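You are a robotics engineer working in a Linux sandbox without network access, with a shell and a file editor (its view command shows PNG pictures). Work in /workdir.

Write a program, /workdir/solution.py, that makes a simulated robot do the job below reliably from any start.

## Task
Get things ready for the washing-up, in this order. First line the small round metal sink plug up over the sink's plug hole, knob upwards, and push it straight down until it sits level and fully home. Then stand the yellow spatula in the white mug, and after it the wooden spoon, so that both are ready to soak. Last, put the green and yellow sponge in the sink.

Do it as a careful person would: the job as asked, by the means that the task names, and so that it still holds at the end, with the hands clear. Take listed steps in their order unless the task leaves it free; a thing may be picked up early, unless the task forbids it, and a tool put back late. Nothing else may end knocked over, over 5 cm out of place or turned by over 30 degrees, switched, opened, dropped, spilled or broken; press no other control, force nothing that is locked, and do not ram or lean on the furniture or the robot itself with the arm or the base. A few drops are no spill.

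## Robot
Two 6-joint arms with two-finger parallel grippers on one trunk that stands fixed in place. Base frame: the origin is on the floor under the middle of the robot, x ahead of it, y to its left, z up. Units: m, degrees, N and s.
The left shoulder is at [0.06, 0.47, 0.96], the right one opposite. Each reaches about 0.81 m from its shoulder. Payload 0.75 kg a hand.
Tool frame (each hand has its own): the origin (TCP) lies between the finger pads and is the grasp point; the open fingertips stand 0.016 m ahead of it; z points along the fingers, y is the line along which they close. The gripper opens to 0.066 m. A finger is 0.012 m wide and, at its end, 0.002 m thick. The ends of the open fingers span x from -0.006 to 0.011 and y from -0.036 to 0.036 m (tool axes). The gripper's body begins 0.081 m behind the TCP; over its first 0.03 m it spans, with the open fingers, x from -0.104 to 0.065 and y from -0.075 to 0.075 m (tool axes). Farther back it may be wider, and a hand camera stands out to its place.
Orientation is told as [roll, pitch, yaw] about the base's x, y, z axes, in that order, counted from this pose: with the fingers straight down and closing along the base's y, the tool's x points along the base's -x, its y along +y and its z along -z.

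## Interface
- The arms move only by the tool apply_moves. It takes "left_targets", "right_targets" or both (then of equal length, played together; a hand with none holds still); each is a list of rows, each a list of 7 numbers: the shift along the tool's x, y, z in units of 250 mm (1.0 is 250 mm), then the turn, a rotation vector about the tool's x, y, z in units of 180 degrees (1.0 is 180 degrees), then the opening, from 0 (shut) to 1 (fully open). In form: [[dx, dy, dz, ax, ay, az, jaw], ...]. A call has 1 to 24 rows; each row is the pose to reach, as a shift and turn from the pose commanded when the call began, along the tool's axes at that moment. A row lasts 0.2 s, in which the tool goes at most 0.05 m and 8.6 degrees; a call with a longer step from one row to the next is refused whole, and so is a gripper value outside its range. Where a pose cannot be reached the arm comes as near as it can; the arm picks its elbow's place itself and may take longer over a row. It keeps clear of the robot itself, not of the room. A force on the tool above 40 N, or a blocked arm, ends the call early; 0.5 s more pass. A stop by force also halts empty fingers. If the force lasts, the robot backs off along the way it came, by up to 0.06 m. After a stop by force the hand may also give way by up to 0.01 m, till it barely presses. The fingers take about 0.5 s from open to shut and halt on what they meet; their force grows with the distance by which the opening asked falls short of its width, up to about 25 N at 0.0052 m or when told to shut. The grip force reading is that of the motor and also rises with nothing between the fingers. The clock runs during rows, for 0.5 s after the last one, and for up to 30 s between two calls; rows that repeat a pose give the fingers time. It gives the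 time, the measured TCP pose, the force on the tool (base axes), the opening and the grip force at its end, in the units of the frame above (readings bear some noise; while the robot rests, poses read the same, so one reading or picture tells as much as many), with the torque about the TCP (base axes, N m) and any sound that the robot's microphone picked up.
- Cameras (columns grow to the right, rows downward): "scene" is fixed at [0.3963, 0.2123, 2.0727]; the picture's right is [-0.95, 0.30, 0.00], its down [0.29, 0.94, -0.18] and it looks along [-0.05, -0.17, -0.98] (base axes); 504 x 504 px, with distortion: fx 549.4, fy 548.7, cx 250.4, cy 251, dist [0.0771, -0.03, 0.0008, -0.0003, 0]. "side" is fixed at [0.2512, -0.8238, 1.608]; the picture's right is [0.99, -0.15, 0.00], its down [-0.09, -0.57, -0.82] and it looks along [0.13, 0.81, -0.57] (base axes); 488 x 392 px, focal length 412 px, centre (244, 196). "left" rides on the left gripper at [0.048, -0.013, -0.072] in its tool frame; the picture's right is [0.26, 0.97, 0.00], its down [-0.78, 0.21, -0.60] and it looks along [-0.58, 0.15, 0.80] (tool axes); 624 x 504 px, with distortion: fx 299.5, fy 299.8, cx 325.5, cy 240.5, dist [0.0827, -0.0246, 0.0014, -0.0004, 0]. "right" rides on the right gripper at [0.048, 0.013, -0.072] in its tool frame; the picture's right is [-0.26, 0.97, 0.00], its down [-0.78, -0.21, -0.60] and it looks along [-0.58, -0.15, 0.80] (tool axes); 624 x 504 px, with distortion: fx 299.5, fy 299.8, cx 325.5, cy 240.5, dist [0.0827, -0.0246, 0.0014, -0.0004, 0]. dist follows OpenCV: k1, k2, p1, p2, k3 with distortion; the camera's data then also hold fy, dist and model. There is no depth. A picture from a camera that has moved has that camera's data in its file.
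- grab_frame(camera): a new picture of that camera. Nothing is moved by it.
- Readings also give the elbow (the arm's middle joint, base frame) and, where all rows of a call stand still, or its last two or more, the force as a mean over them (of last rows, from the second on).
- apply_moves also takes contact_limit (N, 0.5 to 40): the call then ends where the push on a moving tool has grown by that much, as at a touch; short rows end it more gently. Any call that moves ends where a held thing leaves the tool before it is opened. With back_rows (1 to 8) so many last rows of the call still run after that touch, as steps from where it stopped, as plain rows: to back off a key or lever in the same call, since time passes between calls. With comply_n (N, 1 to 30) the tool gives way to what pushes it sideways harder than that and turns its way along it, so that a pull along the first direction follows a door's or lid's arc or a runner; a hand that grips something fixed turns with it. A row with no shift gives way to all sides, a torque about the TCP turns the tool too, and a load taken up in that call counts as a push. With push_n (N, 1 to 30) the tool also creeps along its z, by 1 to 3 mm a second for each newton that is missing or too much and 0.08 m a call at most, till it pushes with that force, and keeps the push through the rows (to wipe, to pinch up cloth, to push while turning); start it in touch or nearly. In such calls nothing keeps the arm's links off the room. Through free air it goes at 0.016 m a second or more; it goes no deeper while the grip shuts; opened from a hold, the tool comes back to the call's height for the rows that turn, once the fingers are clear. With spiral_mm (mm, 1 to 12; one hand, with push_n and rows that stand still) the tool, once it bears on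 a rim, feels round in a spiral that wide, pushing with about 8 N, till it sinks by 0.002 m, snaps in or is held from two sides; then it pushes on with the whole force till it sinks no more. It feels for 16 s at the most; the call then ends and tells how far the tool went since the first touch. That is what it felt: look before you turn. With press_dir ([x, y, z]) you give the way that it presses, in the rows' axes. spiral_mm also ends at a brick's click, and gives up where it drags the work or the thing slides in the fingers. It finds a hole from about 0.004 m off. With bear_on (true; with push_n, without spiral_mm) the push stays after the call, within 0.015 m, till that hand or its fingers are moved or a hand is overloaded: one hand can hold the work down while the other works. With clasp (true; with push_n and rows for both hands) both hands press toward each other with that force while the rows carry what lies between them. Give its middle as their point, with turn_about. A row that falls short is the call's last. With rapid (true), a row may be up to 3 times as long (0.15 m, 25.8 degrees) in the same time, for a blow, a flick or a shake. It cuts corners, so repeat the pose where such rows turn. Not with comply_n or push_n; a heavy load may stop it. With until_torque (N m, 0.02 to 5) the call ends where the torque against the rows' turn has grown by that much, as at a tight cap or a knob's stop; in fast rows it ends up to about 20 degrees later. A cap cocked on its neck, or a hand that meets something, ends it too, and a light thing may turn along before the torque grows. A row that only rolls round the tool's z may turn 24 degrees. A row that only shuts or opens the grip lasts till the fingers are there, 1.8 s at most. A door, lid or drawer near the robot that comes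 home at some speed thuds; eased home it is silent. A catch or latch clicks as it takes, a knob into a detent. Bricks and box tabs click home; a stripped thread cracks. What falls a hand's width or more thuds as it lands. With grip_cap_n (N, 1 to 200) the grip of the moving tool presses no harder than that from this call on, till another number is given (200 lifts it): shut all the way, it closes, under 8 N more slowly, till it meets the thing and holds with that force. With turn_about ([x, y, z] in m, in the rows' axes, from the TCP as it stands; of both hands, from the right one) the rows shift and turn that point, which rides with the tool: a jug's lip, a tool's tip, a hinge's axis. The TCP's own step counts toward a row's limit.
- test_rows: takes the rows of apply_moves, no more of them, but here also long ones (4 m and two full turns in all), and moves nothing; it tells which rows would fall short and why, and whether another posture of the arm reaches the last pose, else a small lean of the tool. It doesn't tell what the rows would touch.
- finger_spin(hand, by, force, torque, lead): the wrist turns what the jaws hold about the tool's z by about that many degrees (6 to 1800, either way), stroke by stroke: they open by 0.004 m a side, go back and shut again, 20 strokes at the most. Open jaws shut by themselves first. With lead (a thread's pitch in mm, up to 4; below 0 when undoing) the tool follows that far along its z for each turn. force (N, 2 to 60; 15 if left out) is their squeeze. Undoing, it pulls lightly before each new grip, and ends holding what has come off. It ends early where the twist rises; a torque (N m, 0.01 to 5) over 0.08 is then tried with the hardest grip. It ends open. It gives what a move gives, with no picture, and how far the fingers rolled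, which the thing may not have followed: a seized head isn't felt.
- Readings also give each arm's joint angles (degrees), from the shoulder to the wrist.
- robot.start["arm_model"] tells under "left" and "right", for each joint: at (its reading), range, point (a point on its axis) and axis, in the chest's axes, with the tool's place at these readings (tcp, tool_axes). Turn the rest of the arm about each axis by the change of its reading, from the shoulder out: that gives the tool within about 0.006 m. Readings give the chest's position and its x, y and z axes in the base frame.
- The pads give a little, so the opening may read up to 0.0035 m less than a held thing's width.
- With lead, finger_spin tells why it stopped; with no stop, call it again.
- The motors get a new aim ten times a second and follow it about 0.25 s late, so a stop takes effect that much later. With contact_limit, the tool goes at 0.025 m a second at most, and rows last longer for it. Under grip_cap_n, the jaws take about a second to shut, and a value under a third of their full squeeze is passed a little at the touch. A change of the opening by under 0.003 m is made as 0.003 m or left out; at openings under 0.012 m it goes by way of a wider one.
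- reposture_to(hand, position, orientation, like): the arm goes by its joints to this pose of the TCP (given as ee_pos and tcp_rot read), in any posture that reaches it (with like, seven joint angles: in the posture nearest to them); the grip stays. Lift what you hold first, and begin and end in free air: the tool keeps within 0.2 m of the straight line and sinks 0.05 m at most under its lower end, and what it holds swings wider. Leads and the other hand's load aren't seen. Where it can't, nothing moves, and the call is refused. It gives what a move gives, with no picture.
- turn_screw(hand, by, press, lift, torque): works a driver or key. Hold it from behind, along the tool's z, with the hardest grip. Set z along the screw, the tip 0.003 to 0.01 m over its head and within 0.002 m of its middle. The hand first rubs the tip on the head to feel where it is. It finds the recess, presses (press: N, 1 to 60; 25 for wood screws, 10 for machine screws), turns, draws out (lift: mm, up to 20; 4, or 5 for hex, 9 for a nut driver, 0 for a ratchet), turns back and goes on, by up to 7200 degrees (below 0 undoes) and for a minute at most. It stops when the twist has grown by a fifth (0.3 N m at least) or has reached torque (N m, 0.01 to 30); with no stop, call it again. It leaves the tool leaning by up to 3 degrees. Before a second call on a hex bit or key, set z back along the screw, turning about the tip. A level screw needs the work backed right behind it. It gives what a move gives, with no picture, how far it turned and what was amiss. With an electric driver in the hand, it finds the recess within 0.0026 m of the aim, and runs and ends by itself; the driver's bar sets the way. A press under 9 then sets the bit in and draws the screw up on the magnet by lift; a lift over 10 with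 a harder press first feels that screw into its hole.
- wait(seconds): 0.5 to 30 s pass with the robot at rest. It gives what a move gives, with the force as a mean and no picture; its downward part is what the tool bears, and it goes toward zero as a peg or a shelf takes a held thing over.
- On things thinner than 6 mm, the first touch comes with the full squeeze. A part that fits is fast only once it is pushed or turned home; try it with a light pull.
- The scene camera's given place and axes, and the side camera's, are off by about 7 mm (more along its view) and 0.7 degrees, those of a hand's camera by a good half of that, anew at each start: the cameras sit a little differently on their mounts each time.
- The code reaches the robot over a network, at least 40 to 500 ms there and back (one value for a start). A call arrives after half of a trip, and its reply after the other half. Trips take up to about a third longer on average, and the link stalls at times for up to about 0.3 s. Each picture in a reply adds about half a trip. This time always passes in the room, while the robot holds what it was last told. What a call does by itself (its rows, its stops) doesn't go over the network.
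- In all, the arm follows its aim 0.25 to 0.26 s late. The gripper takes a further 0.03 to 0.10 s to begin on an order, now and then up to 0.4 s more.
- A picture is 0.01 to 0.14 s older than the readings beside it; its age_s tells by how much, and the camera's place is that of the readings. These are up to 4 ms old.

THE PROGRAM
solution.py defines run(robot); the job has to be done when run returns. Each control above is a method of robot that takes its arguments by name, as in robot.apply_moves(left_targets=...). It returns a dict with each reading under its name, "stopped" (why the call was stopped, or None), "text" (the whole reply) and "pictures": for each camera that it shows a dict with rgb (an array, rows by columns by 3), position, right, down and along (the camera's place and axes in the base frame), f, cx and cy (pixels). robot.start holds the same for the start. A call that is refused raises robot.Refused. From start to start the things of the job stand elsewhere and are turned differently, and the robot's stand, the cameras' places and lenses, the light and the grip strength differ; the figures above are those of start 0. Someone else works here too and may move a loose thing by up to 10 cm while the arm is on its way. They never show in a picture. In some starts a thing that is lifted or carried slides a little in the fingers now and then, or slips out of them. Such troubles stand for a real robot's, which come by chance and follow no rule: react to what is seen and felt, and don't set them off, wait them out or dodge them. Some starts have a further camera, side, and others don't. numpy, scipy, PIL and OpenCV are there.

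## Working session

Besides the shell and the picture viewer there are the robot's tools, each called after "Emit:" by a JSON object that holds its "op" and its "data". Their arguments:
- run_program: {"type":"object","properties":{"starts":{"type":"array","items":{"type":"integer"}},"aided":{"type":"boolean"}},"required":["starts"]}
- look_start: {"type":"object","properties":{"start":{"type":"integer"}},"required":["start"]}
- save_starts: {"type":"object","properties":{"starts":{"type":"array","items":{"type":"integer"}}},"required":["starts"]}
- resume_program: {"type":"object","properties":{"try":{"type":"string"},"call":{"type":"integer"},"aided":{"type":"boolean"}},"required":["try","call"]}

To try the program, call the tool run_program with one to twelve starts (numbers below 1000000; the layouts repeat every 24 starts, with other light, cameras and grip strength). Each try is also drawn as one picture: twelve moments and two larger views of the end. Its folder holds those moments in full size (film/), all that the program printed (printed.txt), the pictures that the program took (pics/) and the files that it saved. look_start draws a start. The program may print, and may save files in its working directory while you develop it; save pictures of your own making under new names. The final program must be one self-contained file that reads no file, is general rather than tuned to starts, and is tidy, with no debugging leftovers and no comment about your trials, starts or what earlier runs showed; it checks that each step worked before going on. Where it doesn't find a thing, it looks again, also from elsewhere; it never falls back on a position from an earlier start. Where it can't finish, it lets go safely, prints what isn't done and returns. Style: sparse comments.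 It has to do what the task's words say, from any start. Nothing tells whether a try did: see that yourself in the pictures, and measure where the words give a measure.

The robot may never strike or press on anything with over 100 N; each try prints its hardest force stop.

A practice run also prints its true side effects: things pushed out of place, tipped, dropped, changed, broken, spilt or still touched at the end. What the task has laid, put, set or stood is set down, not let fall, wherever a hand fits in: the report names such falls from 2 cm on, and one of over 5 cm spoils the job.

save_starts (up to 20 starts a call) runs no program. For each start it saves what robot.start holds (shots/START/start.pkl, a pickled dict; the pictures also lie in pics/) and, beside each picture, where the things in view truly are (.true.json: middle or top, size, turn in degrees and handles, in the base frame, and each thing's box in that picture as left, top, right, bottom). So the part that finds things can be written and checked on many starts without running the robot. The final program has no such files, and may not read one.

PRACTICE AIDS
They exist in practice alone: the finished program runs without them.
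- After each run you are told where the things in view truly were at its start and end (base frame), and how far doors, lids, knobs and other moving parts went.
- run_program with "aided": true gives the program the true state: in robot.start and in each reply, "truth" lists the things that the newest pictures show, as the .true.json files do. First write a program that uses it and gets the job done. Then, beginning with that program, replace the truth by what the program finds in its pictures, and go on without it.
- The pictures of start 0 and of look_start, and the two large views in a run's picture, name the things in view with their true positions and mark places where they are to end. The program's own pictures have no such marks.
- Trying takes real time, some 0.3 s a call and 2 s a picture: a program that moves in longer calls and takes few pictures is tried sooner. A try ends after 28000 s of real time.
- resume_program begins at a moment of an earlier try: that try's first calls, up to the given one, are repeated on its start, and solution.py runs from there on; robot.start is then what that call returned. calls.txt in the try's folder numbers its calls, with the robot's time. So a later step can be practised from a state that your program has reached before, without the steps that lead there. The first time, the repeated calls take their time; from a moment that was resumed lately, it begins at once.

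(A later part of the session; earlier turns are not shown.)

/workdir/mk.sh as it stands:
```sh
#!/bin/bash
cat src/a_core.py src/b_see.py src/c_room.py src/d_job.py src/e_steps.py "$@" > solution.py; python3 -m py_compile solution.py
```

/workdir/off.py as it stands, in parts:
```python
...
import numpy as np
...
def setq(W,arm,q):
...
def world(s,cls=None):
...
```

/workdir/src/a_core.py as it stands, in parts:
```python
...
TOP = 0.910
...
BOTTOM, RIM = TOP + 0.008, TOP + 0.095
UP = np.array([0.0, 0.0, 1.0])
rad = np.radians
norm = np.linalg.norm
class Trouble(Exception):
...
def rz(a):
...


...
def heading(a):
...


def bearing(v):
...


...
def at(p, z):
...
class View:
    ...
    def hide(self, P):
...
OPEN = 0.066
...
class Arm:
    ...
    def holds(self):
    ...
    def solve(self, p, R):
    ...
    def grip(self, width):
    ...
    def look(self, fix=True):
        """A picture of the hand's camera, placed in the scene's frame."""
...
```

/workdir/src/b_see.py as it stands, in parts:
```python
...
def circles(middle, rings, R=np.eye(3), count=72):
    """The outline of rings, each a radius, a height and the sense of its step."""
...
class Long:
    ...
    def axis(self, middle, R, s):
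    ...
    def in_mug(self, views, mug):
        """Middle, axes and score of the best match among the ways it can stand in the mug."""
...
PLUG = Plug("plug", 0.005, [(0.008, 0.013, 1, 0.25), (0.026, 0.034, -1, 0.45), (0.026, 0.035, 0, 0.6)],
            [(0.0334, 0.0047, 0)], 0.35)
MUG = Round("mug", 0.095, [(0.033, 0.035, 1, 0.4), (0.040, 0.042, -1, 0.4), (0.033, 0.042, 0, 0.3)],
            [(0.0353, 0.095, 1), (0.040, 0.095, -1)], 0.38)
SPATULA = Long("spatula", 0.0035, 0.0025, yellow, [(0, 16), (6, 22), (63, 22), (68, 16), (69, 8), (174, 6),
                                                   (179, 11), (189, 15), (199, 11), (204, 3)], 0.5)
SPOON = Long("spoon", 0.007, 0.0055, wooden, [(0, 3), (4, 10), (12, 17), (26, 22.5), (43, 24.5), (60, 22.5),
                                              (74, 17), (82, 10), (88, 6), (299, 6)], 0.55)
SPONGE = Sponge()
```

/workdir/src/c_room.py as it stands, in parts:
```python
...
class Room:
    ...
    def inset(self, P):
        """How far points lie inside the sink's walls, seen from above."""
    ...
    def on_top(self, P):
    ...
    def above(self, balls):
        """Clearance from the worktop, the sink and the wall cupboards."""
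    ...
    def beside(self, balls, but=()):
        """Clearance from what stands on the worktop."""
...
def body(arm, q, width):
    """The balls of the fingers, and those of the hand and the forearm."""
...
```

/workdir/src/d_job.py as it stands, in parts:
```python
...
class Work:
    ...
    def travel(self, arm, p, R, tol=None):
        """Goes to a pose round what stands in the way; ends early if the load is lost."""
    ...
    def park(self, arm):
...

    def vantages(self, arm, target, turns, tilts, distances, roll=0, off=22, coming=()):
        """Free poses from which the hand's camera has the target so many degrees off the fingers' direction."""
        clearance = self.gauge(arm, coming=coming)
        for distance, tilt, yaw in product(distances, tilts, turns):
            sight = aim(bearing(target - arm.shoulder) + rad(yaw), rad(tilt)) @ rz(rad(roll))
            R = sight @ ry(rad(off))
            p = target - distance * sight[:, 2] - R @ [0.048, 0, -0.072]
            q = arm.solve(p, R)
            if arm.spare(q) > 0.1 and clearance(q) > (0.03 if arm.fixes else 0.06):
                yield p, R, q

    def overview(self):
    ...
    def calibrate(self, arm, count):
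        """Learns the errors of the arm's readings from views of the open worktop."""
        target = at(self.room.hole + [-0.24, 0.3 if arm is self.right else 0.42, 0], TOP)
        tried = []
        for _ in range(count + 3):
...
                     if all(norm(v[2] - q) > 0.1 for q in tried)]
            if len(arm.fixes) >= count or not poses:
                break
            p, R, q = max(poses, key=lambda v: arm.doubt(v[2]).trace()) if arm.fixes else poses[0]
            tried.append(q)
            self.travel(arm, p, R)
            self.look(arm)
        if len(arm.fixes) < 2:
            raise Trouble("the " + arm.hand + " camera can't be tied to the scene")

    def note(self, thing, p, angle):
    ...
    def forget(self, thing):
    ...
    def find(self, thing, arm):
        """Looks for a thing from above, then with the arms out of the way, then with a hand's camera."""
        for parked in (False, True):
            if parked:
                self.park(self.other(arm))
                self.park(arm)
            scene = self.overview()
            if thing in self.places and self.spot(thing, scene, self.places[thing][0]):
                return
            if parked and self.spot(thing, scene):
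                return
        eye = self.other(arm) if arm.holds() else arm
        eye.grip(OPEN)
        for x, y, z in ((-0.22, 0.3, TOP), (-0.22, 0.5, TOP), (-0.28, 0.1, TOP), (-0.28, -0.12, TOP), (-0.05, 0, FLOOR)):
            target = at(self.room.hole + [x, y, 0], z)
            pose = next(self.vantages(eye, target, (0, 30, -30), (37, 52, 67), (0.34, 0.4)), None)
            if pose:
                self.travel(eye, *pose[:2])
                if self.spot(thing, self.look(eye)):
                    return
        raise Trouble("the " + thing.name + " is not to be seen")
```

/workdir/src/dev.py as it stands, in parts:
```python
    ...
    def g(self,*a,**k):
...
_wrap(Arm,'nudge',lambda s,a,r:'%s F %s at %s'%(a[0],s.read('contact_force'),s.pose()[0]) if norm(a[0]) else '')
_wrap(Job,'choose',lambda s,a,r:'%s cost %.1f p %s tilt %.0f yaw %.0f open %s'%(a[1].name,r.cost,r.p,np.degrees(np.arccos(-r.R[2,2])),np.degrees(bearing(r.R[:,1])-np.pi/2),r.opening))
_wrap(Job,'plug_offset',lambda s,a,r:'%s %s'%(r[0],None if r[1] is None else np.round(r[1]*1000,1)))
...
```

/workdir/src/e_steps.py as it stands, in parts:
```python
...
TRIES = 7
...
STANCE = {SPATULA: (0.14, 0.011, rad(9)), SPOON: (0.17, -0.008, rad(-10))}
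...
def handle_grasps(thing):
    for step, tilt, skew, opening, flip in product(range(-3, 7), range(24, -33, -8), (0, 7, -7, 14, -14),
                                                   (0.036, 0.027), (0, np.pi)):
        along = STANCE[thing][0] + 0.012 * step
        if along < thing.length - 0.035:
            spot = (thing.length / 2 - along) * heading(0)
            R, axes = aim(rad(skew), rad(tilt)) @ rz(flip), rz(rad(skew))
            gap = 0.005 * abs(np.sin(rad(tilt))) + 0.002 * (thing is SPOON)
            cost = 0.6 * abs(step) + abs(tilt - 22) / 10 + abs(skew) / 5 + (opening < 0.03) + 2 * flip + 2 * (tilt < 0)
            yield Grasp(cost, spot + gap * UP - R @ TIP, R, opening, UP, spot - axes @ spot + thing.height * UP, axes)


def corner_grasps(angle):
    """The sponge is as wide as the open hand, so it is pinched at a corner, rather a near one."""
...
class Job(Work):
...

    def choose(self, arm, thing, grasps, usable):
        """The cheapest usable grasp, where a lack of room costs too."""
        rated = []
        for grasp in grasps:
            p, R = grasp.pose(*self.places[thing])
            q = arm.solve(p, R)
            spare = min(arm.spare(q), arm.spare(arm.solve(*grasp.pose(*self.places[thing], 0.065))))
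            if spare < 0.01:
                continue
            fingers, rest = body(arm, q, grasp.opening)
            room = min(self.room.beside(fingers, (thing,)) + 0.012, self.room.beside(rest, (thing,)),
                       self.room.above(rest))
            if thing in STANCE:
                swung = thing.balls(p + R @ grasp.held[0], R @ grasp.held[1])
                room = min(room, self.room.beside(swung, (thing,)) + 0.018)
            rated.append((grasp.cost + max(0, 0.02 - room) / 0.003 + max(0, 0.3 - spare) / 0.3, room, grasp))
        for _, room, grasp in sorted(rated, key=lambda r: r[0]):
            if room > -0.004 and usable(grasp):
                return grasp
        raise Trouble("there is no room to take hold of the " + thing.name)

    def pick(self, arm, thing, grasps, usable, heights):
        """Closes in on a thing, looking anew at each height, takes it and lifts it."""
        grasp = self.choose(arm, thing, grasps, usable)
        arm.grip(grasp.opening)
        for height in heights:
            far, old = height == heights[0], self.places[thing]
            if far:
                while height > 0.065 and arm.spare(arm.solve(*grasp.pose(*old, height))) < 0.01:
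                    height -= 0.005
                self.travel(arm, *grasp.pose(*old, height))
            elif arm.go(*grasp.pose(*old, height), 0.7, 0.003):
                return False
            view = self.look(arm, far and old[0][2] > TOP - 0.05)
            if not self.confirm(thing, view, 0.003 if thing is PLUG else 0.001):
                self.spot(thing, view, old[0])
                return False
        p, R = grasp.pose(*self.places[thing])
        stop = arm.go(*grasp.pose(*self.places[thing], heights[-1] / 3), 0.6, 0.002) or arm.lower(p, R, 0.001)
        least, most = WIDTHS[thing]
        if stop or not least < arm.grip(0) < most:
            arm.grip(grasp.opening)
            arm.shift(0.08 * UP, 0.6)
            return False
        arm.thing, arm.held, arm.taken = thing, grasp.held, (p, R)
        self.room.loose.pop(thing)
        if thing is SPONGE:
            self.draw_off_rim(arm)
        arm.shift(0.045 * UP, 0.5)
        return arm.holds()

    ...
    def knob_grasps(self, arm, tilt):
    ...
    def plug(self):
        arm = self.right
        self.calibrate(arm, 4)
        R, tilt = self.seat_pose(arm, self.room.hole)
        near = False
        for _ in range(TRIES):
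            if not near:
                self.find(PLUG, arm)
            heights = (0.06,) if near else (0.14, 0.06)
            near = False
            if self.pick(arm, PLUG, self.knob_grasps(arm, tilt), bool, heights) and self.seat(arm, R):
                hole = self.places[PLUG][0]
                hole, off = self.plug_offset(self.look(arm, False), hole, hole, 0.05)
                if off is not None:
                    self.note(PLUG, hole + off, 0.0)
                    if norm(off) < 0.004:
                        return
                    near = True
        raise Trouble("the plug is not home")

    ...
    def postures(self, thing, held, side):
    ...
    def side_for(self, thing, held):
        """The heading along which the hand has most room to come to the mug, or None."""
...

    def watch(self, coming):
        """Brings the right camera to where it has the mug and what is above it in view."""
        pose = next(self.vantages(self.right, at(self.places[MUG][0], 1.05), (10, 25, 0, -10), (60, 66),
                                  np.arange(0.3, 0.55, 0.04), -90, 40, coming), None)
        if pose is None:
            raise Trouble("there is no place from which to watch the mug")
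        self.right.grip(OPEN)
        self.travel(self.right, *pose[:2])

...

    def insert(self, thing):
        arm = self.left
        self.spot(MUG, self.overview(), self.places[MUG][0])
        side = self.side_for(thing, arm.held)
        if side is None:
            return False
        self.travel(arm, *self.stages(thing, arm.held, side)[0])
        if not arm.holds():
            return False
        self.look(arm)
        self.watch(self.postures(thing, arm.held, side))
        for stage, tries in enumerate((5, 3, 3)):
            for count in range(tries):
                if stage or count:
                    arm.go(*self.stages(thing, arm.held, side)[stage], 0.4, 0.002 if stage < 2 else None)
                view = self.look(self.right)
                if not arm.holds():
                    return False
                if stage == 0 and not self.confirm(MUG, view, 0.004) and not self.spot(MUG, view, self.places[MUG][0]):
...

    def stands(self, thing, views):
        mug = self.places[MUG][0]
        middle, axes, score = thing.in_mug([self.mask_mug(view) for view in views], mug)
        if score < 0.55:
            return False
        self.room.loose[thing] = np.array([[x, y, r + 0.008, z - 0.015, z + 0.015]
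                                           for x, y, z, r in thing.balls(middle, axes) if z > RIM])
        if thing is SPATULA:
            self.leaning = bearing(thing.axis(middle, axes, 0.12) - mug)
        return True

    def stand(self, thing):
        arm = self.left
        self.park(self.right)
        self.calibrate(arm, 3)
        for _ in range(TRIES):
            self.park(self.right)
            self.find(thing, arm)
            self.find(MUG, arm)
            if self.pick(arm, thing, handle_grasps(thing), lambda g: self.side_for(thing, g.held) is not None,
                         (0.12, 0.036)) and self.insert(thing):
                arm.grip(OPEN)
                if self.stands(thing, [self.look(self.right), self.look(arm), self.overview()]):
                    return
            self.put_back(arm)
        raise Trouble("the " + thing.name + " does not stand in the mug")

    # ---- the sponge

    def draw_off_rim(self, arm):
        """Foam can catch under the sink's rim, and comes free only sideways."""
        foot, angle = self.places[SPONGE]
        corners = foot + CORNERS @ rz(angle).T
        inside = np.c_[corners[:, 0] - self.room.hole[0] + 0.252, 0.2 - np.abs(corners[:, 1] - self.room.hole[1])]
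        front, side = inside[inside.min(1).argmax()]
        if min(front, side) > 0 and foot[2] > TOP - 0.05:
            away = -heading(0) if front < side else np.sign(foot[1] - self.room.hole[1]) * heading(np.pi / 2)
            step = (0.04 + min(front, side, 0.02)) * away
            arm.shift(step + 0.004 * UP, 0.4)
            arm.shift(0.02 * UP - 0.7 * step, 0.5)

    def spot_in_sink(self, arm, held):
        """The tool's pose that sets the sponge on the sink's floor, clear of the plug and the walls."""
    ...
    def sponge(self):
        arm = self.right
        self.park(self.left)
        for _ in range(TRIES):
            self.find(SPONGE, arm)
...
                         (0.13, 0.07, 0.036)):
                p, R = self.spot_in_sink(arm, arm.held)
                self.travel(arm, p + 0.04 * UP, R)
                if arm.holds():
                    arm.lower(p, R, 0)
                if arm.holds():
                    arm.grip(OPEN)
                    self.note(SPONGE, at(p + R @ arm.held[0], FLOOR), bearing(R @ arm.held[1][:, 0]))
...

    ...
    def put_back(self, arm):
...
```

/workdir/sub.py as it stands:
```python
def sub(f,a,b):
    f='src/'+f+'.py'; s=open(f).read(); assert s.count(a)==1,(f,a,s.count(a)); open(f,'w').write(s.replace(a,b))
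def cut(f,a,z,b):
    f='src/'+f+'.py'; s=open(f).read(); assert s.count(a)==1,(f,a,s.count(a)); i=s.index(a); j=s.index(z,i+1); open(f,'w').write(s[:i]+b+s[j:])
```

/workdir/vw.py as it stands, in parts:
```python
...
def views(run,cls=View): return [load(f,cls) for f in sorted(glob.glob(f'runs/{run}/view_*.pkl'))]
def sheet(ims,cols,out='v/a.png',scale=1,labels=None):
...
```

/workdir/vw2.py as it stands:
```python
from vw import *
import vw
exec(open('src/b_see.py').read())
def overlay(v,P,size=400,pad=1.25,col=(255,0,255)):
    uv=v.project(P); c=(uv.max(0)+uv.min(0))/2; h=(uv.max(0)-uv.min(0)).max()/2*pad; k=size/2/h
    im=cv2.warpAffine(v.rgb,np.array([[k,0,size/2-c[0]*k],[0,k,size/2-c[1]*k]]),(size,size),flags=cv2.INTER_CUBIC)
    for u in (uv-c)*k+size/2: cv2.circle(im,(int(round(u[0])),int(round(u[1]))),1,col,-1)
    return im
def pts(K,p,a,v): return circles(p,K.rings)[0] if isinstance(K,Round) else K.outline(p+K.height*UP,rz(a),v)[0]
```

```bash
cd /workdir; grep -n -B7 -A12 "TRUE mug (0.526" runs/025_start0/log.txt | sed 's/  */ /g; s/err.* F / F /' | cut -c1-130; grep -n -E "in_air|in_mug|view.*right" runs/025_start6/log.txt | sed -n 12,42p | sed 's/  */ /g' | cut -c1-140; cat > x1.py <<'E'
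from vw2 import *
ims=[]
for r in ('025_start19','025_start6','025_start4'):
    V=views(r)
    ids=[i for i,v in enumerate(V) if v.tag=='right' and v.held[0] is not None and v.tool_p[2]>1.08 and v.width>0.06 and v.tool_p[1]>-0.25]
    ims+=[V[ids[0]].rgb,V[ids[-2]].rgb]
sheet(ims,3,scale=0.6)
E
python3 x1.py
```

```text
117- route left margin 0.000
118- mv l 109.3 n 58 to [0.4078 0.1818 1.0483]  F [-15 18 -10] w 0.0359 
119- view 16 left t 110.4 fixed True tcp [0.4085 0.1827 1.0482] innov [ 0.7 0.9 -0.1] [-0.1 0. 0.1]
120- search spatula 0.70 [0.4069 0.247 0.91 ] 90
121- refine spatula [0.4062 0.2452 0.9098] 91 fits 0.87 seen 0.73
122- confirm => True
123- mv l 112.9 n 5 to [0.4057 0.1798 0.9643]  F [ 3 -2 6] w 0.0359 
124: TRUE mug (0.526, 0.316, 0.957) 61.0 0
125- view 17 left t 114.1 fixed False tcp [0.4056 0.1798 0.9639] innov [-0.1 0. -0.4] [ 0. 0. -0.]
126- search spatula 0.75 [0.4052 0.2482 0.91 ] 91
127- refine spatula [0.4058 0.2478 0.9084] 91 fits 0.78 seen 0.89
128- confirm => True
129- mv l 115.9 n 1 to [0.4079 0.1852 0.9397]  F [ 5 -4 6] w 0.0359 
130- mv l 117.2 n 1 to [0.4051 0.1812 0.9387]  F [-12 16 -3] w 0.0359 
131- mv l 118.4 n 1 to [0.4066 0.1819 0.9404]  F [ 2 -2 -6] w 0.0359 
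132- mv l 119.9 n 1 to [0.4057 0.1829 0.9286]  F [-1 1 7] w 0.0359 
133- grip left (0, 200) -> 0.0106 force 25.2
134- mv l 124.0 n 3 to [0.4065 0.1829 0.97 ]  F [ -3 2 -10] w 0.0106 
135- pick => True
136- TRUE spatula (0.407, 0.267, 0.954) -96.0 1
153: view 21 right t 134.9 fixed True tcp [ 0.4093 -0.0893 1.1597] innov [0.2 0.2 0.2] [-0. -0. -0.]
157: in_air spatula 0.40 tip [0.4953 0.0702 1.0043] up [-0.0403 0.0204 0.999 ] moved [34. -0. -1.8] 2.3
160: view 22 right t 139.1 fixed True tcp [ 0.4094 -0.0889 1.1596] innov [ 0.1 0. -0. ] [-0. -0. -0.]
164: in_air spatula 0.26 tip [0.4887 0.0716 1.0298] up [-0.0013 0.0059 1. ] moved [ 9.5 -0. 0.3] -0.2
168: view 23 right t 144.4 fixed True tcp [ 0.4094 -0.0884 1.1595] innov [ 0.1 0.1 -0.1] [-0.2 -0. 0. ]
169: in_air spatula 0.51 tip [0.4865 0.0773 0.968 ] up [ 0.021 -0.0119 0.9997] moved [ 5.2 -0. 0.1] -0.5
172: view 24 right t 147.7 fixed True tcp [ 0.4094 -0.0883 1.1593] innov [-0.1 0.1 -0.2] [-0. 0. 0.]
173: in_air spatula 0.51 tip [0.4884 0.0744 0.9697] up [ 0.0008 -0.0016 1. ] moved [1.8 0. 0.2] -0.1
176: view 25 right t 151.8 fixed True tcp [ 0.4094 -0.088 1.1591] innov [-0.1 0.2 -0.1] [-0. 0. 0.]
177: in_air spatula 0.45 tip [0.4901 0.0734 0.9724] up [ 0.191 -0.0574 0.9799] moved [-46.5 -0. 2.5] -3.0
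181: view 26 right t 155.8 fixed True tcp [ 0.4094 -0.0878 1.1589] innov [-0.1 0.1 -0.1] [-0. -0. 0.]
182: in_air spatula 0.47 tip [0.4913 0.0741 0.9448] up [ 0.1674 -0.064 0.9838] moved [-30. -0. 0.5] -0.8
185: view 27 right t 159.5 fixed True tcp [ 0.4095 -0.0876 1.1586] innov [-0.2 0. -0. ] [-0. -0. 0.]
186: in_air spatula 0.37 tip [0.4889 0.0742 0.9183] up [ 0.1487 -0.053 0.9875] moved [0. 0. 0.] 0.0
191: view 28 right t 165.8 fixed True tcp [ 0.4095 -0.0874 1.1583] innov [-0.1 0. -0. ] [-0. -0. 0.]
194: in_mug spatula 1.00 tip [-28. 0. 5.] lean 34 toward -16
334: view 50 right t 272.1 fixed True tcp [ 0.4063 -0.0928 1.1552] innov [-0.1 0.1 0.3] [-0. -0.1 0. ]
338: in_air spoon 0.40 tip [0.4737 0.0817 1.0365] up [0.0017 0.0013 1. ] moved [-0. -0. -0.] 0.0
342: view 51 right t 276.6 fixed True tcp [ 0.4063 -0.092 1.156 ] innov [ 0.2 0.1 -0.1] [0. 0. 0.]
346: in_air spoon 0.40 tip [0.4728 0.076 1.0356] up [0.0018 0.0069 1. ] moved [-0. -0. -0.] 0.0
354: view 52 right t 286.8 fixed True tcp [ 0.4062 -0.0909 1.1564] innov [-0.1 -0.1 -0.1] [-0. -0. -0.]
355: in_air spoon 0.41 tip [0.4726 0.0766 0.9701] up [-0.001 0.0024 1. ] moved [0. 0. 0.] 0.0
359: view 53 right t 292.2 fixed True tcp [ 0.4063 -0.0904 1.1563] innov [-0. -0. -0.1] [ 0. 0.1 -0. ]
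360: in_air spoon 0.50 tip [0.4728 0.0768 0.9226] up [-0.1609 0.0507 0.9857] moved [-0. -0. -0.3] -0.5
366: view 54 right t 298.4 fixed True tcp [ 0.4063 -0.0902 1.1561] innov [-0.1 -0. 0.2] [0. 0. 0.]
369: in_mug spoon 0.79 tip [-4. 16. 5.] lean 10 toward 180
384: view 58 right t 316.0 fixed True tcp [ 0.2983 -0.2727 1.0596] innov [-1.1 -0.3 -0.2] [ 0. 0.3 -0.1]
393: view 59 right t 319.5 fixed False tcp [ 0.3117 -0.2684 1.0011] innov [-0. -0.1 -0.3] [-0. 0. -0.]
402: view 60 right t 322.4 fixed False tcp [ 0.3202 -0.2679 0.9677] innov [-0.1 -0.1 -0.3] [-0. -0. -0.]
```

View /workdir/v/a.png

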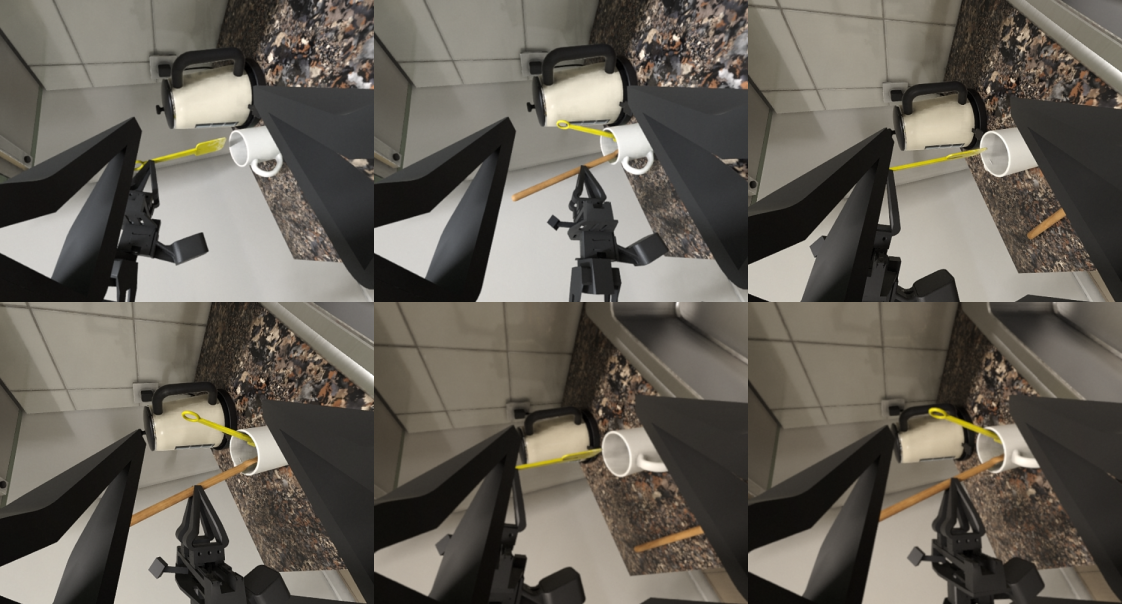

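```bash
cd /workdir; python3 - <<'E'
from sub import *
cut('e_steps','    def watch(self','    def insert(self','''    def watch(self, side, coming=()):
        """Brings the right camera to where it has the mug and what is above it in view, across the heading side."""
        target = at(self.places[MUG][0], 1.05)
        best = np.degrees(side - bearing(target - self.right.shoulder)) + 68
        turns = sorted(range(-20, 41, 10), key=lambda yaw: abs(yaw - best))
        pose = next(self.vantages(self.right, target, turns, (60, 66), np.arange(0.31, 0.6, 0.04), -90, 56, coming), None)
        if pose is None:
            raise Trouble("there is no place from which to watch the mug")
        self.right.grip(OPEN)
        self.travel(self.right, *pose[:2])

    def mask_mug(self, view):
        mug = self.places[MUG][0]
        wall = circles(mug, [(0.042, 0, 0), (0.042, 0.095, 0)])[0]
        view.hide(wall[(wall - mug) @ at(view.p - mug, 0) > 0])
        return view

''')
sub('e_steps','self.watch(self.postures(thing, arm.held, side))','self.watch(side, self.postures(thing, arm.held, side))')
E
cat > x6.py <<'E'
from off import *
from multiprocessing import Pool
def one(k):
    rng=np.random.default_rng(k); s=k%24; W=world(s,Job); W.forget(PLUG); A=W.left
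    p0,a0=W.places[MUG]; W.forget(MUG)
    for _ in range(200):
        p=p0+rng.uniform(0.03,0.1)*heading(rng.uniform(0,7))*(k>=24)
        B=np.array([[*(p+0.04*UP),0.041],[*(p+0.05*UP+0.06*heading(a0)),0.015]])
        if k<24 or W.room.beside(B)>0.008 and W.room.inset(p)<-0.075 and W.room.on_top(p+[-0.05,0.04,0]): break
    W.note(MUG,p,a0); out=[]
    for th in (SPATULA,SPOON):
        try: g=W.choose(A,th,handle_grasps(th),lambda g:W.side_for(th,g.held) is not None)
        except Trouble: out.append('NOGRASP'); W.forget(th); continue
        side=W.side_for(th,g.held); W.forget(th); P=W.postures(th,g.held,side); setq(W,A,P[0])
        W.right.grip=lambda w:0; W.right.fixes=[]; got=[]
        W.travel=lambda arm,p,R:got.append((p,R))
        try:
            W.watch(side,P); c=got[0][0]+got[0][1]@[0.048,0,-0.072]; d=at(p,1.05)-c
            out.append('c%.1f d%.2f a%.0f t%.0f'%(g.cost,norm(d),np.degrees(bearing(d)-side),np.degrees(np.arccos(-d[2]/norm(d)))))
        except Trouble: out.append('NOWATCH')
    return k,np.round(p-W.room.hole,2)[:2].tolist(),np.round(p,2)[:2].tolist(),out
for r in Pool(2).map(one,range(168)):
    if r[0]<24 and r[0]%3==1 or any(o[0]=='N' or float(o.split()[1][1:])>0.42 or float(o.split()[0][1:])>4 for o in r[3]): print(r)
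E
time OMP_NUM_THREADS=1 python3 x6.py
```

```text
(1, [-0.14, 0.33], [0.53, 0.17], ['c0.2 d0.31 a101 t60', 'c0.2 d0.31 a101 t60'])
(4, [-0.15, 0.28], [0.48, 0.06], ['c0.6 d0.31 a101 t60', 'c0.2 d0.31 a101 t60'])
(7, [-0.12, 0.47], [0.46, 0.26], ['c0.2 d0.31 a94 t66', 'c0.2 d0.31 a94 t66'])
(8, [-0.13, 0.42], [0.49, 0.15], ['c5.6 d0.35 a77 t60', 'c0.2 d0.31 a97 t60'])
(10, [-0.11, 0.43], [0.56, 0.22], ['c3.2 d0.35 a76 t60', 'c0.2 d0.31 a96 t66'])
(13, [-0.12, 0.4], [0.55, 0.19], ['c0.2 d0.31 a98 t60', 'c0.6 d0.31 a98 t60'])
(16, [-0.11, 0.35], [0.52, 0.24], ['c0.2 d0.31 a99 t66', 'c0.2 d0.31 a99 t66'])
(19, [-0.11, 0.47], [0.56, 0.31], ['c0.8 d0.39 a70 t66', 'c0.2 d0.39 a70 t66'])
(22, [-0.15, 0.26], [0.42, 0.05], ['c1.4 d0.31 a99 t60', 'c0.2 d0.31 a99 t60'])
(29, [-0.14, 0.43], [0.53, 0.17], ['NOGRASP', 'c0.2 d0.31 a101 t60'])
(32, [-0.16, 0.38], [0.46, 0.12], ['c4.2 d0.31 a102 t60', 'c0.8 d0.31 a102 t60'])
(43, [-0.11, 0.54], [0.56, 0.38], ['c0.2 d0.51 a65 t66', 'c0.2 d0.51 a65 t66'])
(47, [-0.1, 0.55], [0.52, 0.34], ['c0.2 d0.43 a71 t66', 'c2.6 d0.43 a71 t66'])
(48, [-0.16, 0.41], [0.46, 0.2], ['c15.3 d0.31 a98 t60', 'c2.0 d0.31 a98 t60'])
(58, [-0.11, 0.48], [0.57, 0.27], ['c5.2 d0.35 a73 t66', 'c0.2 d0.35 a83 t66'])
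(67, [-0.14, 0.52], [0.53, 0.36], ['c3.0 d0.47 a68 t66', 'c0.2 d0.47 a68 t66'])
(74, [-0.2, 0.42], [0.42, 0.21], ['c0.2 d0.31 a103 t60', 'c6.6 d0.31 a93 t60'])
(77, [-0.14, 0.47], [0.53, 0.21], ['c4.2 d0.35 a79 t60', 'c0.2 d0.35 a79 t60'])
(82, [-0.14, 0.47], [0.54, 0.26], ['c6.4 d0.39 a61 t66', 'c0.2 d0.35 a76 t60'])
(91, [-0.15, 0.54], [0.52, 0.38], ['c3.6 d0.47 a67 t66', 'c0.2 d0.47 a67 t66'])
(96, [-0.13, 0.39], [0.5, 0.18], ['c4.2 d0.35 a75 t60', 'c0.2 d0.31 a105 t60'])
(106, [-0.15, 0.43], [0.52, 0.21], ['c5.0 d0.31 a100 t60', 'c0.2 d0.31 a100 t60'])
(115, [-0.15, 0.4], [0.53, 0.24], ['c2.8 d0.43 a48 t66', 'c1.2 d0.31 a98 t66'])
(117, [-0.15, 0.42], [0.42, 0.15], ['c10.5 d0.31 a96 t60', 'c0.2 d0.31 a96 t60'])
(119, [-0.09, 0.55], [0.53, 0.34], ['c0.2 d0.43 a70 t66', 'c2.6 d0.43 a70 t66'])
(120, [-0.14, 0.41], [0.48, 0.2], ['c5.6 d0.35 a75 t60', 'c0.2 d0.31 a105 t60'])
(125, [-0.14, 0.44], [0.53, 0.18], ['c4.2 d0.31 a101 t60', 'c0.2 d0.31 a101 t60'])
(130, [-0.16, 0.44], [0.51, 0.23], ['c7.8 d0.31 a130 t60', 'c0.2 d0.31 a90 t66'])
(138, [-0.18, 0.44], [0.45, 0.23], ['c4.2 d0.31 a98 t60', 'c2.0 d0.31 a98 t60'])
(139, [-0.15, 0.42], [0.53, 0.26], ['c10.5 d0.35 a77 t60', 'c0.6 d0.35 a77 t60'])
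(149, [-0.12, 0.48], [0.55, 0.22], ['c4.2 d0.31 a96 t66', 'c0.2 d0.31 a96 t66'])
real	2m13.761s
user	4m23.511s
sys	0m0.215s
```

```bash
cd /workdir; python3 - <<'E'
from sub import *
sub('d_job','''    def vantages(self, arm, target, turns, tilts, distances, roll=0, off=22, coming=()):''','''    def vantages(self, arm, target, sights, off=22, coming=()):''')
sub('d_job','''for distance, tilt, yaw in product(distances, tilts, turns):''','''for distance, tilt, yaw, roll in sights:''')
sub('d_job','''            poses = [v for v in self.vantages(arm, target, (0, 35, -35, 70, -70), (37, 22, 52, 67), (0.27, 0.34))
                     if all(norm(v[2] - q) > 0.1 for q in tried)]''','''            sights = product((0.27, 0.34), (37, 22, 52, 67), (0, 35, -35, 70, -70), (0,))
            poses = [v for v in self.vantages(arm, target, sights) if all(norm(v[2] - q) > 0.1 for q in tried)]''')
sub('d_job','''self.vantages(eye, target, (0, 30, -30), (37, 52, 67), (0.34, 0.4))''','''self.vantages(eye, target, product((0.34, 0.4), (37, 52, 67), (0, 30, -30), (0,)))''')
cut('e_steps','        turns = sorted(range','        if pose is None','''        sights = sorted(product(np.arange(0.31, 0.6, 0.03), (60, 66), range(-20, 41, 10), (-90, 90)),
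                        key=lambda s: s[0] / 0.05 + s[1] / 12 + abs(s[2] - best) / 12)
        pose = next(self.vantages(self.right, target, sights, 56, coming), None)
''')
E
sed -i 's/range(168)/range(48)/; s/r\[0\]%3==1 or/r[0]%2==1 or/; s/ or float(o.split()\[0\]\[1:\])>4//; s/out.append(.c%.1f d%.2f a%.0f t%.0f.%(\(.*\)))$/out.append("c%.1f d%.2f a%.0f t%.0f r%.0f"%(\1,got[0][1][2,1]))/' x6.py; time OMP_NUM_THREADS=1 python3 x6.py
```

```text
(1, [-0.14, 0.33], [0.53, 0.17], ['c0.2 d0.34 a61 t60 r1', 'c0.2 d0.34 a61 t60 r1'])
(3, [-0.12, 0.4], [0.45, 0.19], ['c0.2 d0.31 a70 t66 r1', 'c0.2 d0.31 a70 t66 r1'])
(5, [-0.11, 0.44], [0.56, 0.18], ['c3.6 d0.37 a67 t60 r-1', 'c0.2 d0.37 a67 t66 r1'])
(7, [-0.12, 0.47], [0.46, 0.26], ['c0.2 d0.34 a64 t66 r1', 'c0.2 d0.34 a64 t66 r1'])
(9, [-0.11, 0.29], [0.56, 0.08], ['c0.2 d0.31 a70 t66 r1', 'c0.6 d0.31 a70 t66 r1'])
(11, [-0.12, 0.34], [0.5, 0.08], ['c0.6 d0.31 a67 t66 r1', 'c0.2 d0.34 a67 t60 r1'])
(13, [-0.12, 0.4], [0.55, 0.19], ['c0.2 d0.37 a68 t60 r-1', 'c0.6 d0.37 a68 t60 r-1'])
(15, [-0.14, 0.29], [0.43, 0.08], ['c2.4 d0.31 a67 t66 r1', 'c0.2 d0.34 a67 t60 r1'])
(17, [-0.18, 0.3], [0.39, 0.04], ['c0.2 d0.34 a65 t60 r1', 'c0.2 d0.34 a65 t60 r1'])
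(19, [-0.11, 0.47], [0.56, 0.31], ['c0.8 d0.40 a70 t66 r-1', 'c0.2 d0.40 a70 t66 r-1'])
(21, [-0.12, 0.36], [0.45, 0.1], ['c1.8 d0.34 a64 t60 r1', 'c0.2 d0.34 a64 t60 r1'])
(23, [-0.15, 0.51], [0.47, 0.3], ['c0.2 d0.37 a69 t66 r-1', 'c2.6 d0.37 a69 t60 r-1'])
(29, [-0.14, 0.43], [0.53, 0.17], ['NOGRASP', 'c0.2 d0.34 a61 t60 r1'])
(43, [-0.11, 0.54], [0.56, 0.38], ['c0.2 d0.49 a65 t66 r-1', 'c0.2 d0.49 a65 t66 r-1'])
real	0m36.886s
user	1m12.365s
sys	0m0.127s
```

```bash
cd /workdir; grep -h in_mug runs/02[45]_*/log.txt | awk '{print $2,$3}' | sort | tr '\n' ';'; python3 - <<'E'
from sub import *
cut('e_steps','    def choose(self','        arm.grip(grasp.opening)\n        for height','''    def choose(self, arm, thing, grasps, usable=bool):
        """The cheapest usable grasp, where a lack of room costs too; None if there is none."""
        best, least = None, np.inf
        for grasp in sorted(grasps, key=lambda g: g.cost):
            if grasp.cost >= least:
                break
            p, R = grasp.pose(*self.places[thing])
            q = arm.solve(p, R)
            spare = min(arm.spare(q), arm.spare(arm.solve(*grasp.pose(*self.places[thing], 0.065))))
            if spare < 0.01:
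                continue
            fingers, rest = body(arm, q, grasp.opening)
            room = min(self.room.beside(fingers, (thing,)) + 0.012, self.room.beside(rest, (thing,)),
                       self.room.above(rest))
            if thing in STANCE:
                swung = thing.balls(p + R @ grasp.held[0], R @ grasp.held[1])
                room = min(room, self.room.beside(swung, (thing,)) + 0.018)
            cost = grasp.cost + max(0, 0.02 - room) / 0.003 + max(0, 0.3 - spare) / 0.3
            if cost < least and room > -0.004 and usable(grasp):
                best, least = grasp, cost
        return best

    def pick(self, arm, thing, grasp, heights):
        """Closes in on a thing, looking anew at each height, takes it and lifts it."""
        if grasp is None:
            raise Trouble("there is no room to take hold of the " + thing.name)
''')
sub('e_steps','self.pick(arm, PLUG, self.knob_grasps(arm, tilt), bool, heights)','self.pick(arm, PLUG, self.choose(arm, PLUG, self.knob_grasps(arm, tilt)), heights)')
sub('e_steps','''            if self.pick(arm, SPONGE, corner_grasps(self.places[SPONGE][1]), lambda g: self.spot_in_sink(arm, g.held),
                         (0.13, 0.07, 0.036)):''','''            grasp = self.choose(arm, SPONGE, corner_grasps(self.places[SPONGE][1]),
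                                lambda g: self.spot_in_sink(arm, g.held))
            if self.pick(arm, SPONGE, grasp, (0.13, 0.07, 0.036)):''')
sub('e_steps','product(range(-3, 7), range(24, -33, -8)','product(range(-5, 9), range(24, -33, -8)')
cut('e_steps','    def stands(self','    # ---- the sponge','''    def stands(self, thing, views):
        mug = self.places[MUG][0]
        middle, axes, score = thing.in_mug([self.mask_mug(view) for view in views], mug)
        if score < 0.6:
            return False
        self.room.loose[thing] = np.array([[x, y, r + 0.008, z - 0.015, z + 0.015]
                                           for x, y, z, r in thing.balls(middle, axes) if z > RIM])
        if thing is SPATULA:
            self.leaning = bearing(thing.axis(middle, axes, 0.12) - mug)
        return True

    def landed_in_mug(self, thing):
        """A second look at the mug, with the left hand out of the way."""
        self.room.loose[thing] = np.array([[*self.places[MUG][0][:2], 0.08, RIM, TOP + thing.length]])
        self.park(self.left)
        self.find(MUG, self.left)
        self.watch(0.0)
        self.forget(thing)
        return self.stands(thing, [self.look(self.right), self.overview()])

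    def handy_place(self, thing, grasp):
        """The tool's pose that lays a utensil where it is easy to take, or None."""
        for yaw, x, y in product((-60, -90, -30, 0, 30, 90), (-0.27, -0.3, -0.22), (0.35, 0.25, 0.45, 0.15)):
            foot = at(self.room.hole + [x, y, 0], TOP)
            p, R = grasp.pose(foot, rad(yaw))
            q, balls = self.left.solve(p, R), thing.balls(foot, rz(rad(yaw)))
            if (self.left.spare(q) > 0.15 and self.room.on_top(balls[:, :3] - [0.015, 0, 0]).all()
                    and self.room.beside(np.vstack([balls, *body(self.left, q, 0.04)]), (thing,)) > 0.025):
                return p, R
        return None

    def stand(self, thing):
        arm, heights = self.left, (0.12, 0.036)
        self.park(self.right)
        self.calibrate(arm, 3)
        for _ in range(TRIES):
            self.park(self.right)
            self.find(thing, arm)
            self.find(MUG, arm)
            grasp = self.choose(arm, thing, handle_grasps(thing), lambda g: self.side_for(thing, g.held) is not None)
            if grasp is None:
                grasp = self.choose(arm, thing, handle_grasps(thing), lambda g: self.handy_place(thing, g))
                if self.pick(arm, thing, grasp, heights):
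                    arm.taken = self.handy_place(thing, grasp) or arm.taken
            elif self.pick(arm, thing, grasp, heights):
                if self.insert(thing):
                    arm.grip(OPEN)
                    if self.stands(thing, [self.look(self.right), self.look(arm), self.overview()]):
                        return
                by_mug = norm((arm.pose()[0] - self.places[MUG][0])[:2]) < 0.16
                if by_mug and not arm.holds() and self.landed_in_mug(thing):
                    return
            self.put_back(arm)
        raise Trouble("the " + thing.name + " does not stand in the mug")

''')
sub('dev',"lambda s,a,r:'%s cost %.1f p","lambda s,a,r:r and '%s cost %.1f p")
E
./mk.sh src/dev.py; sed -n '/def put_back/,/def leave/p' src/e_steps.py
```

```text
spatula 1.00;spatula 1.00;spatula 1.00;spatula 1.00;spatula 1.00;spatula 1.00;spatula 1.00;spatula 1.00;spatula 1.00;spatula 1.00;spoon 0.62;spoon 0.67;spoon 0.76;spoon 0.79;spoon 0.79;spoon 0.83;spoon 0.88;spoon 0.96;spoon 0.96;    def put_back(self, arm):
        if arm.holds():
            p, R = arm.taken
            self.travel(arm, p + 0.04 * UP, R)
            arm.go(p, R, 0.4)
            arm.grip(min(OPEN, arm.read("width") + 0.025))
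            arm.shift(0.08 * UP, 0.6)

    def leave(self):
```

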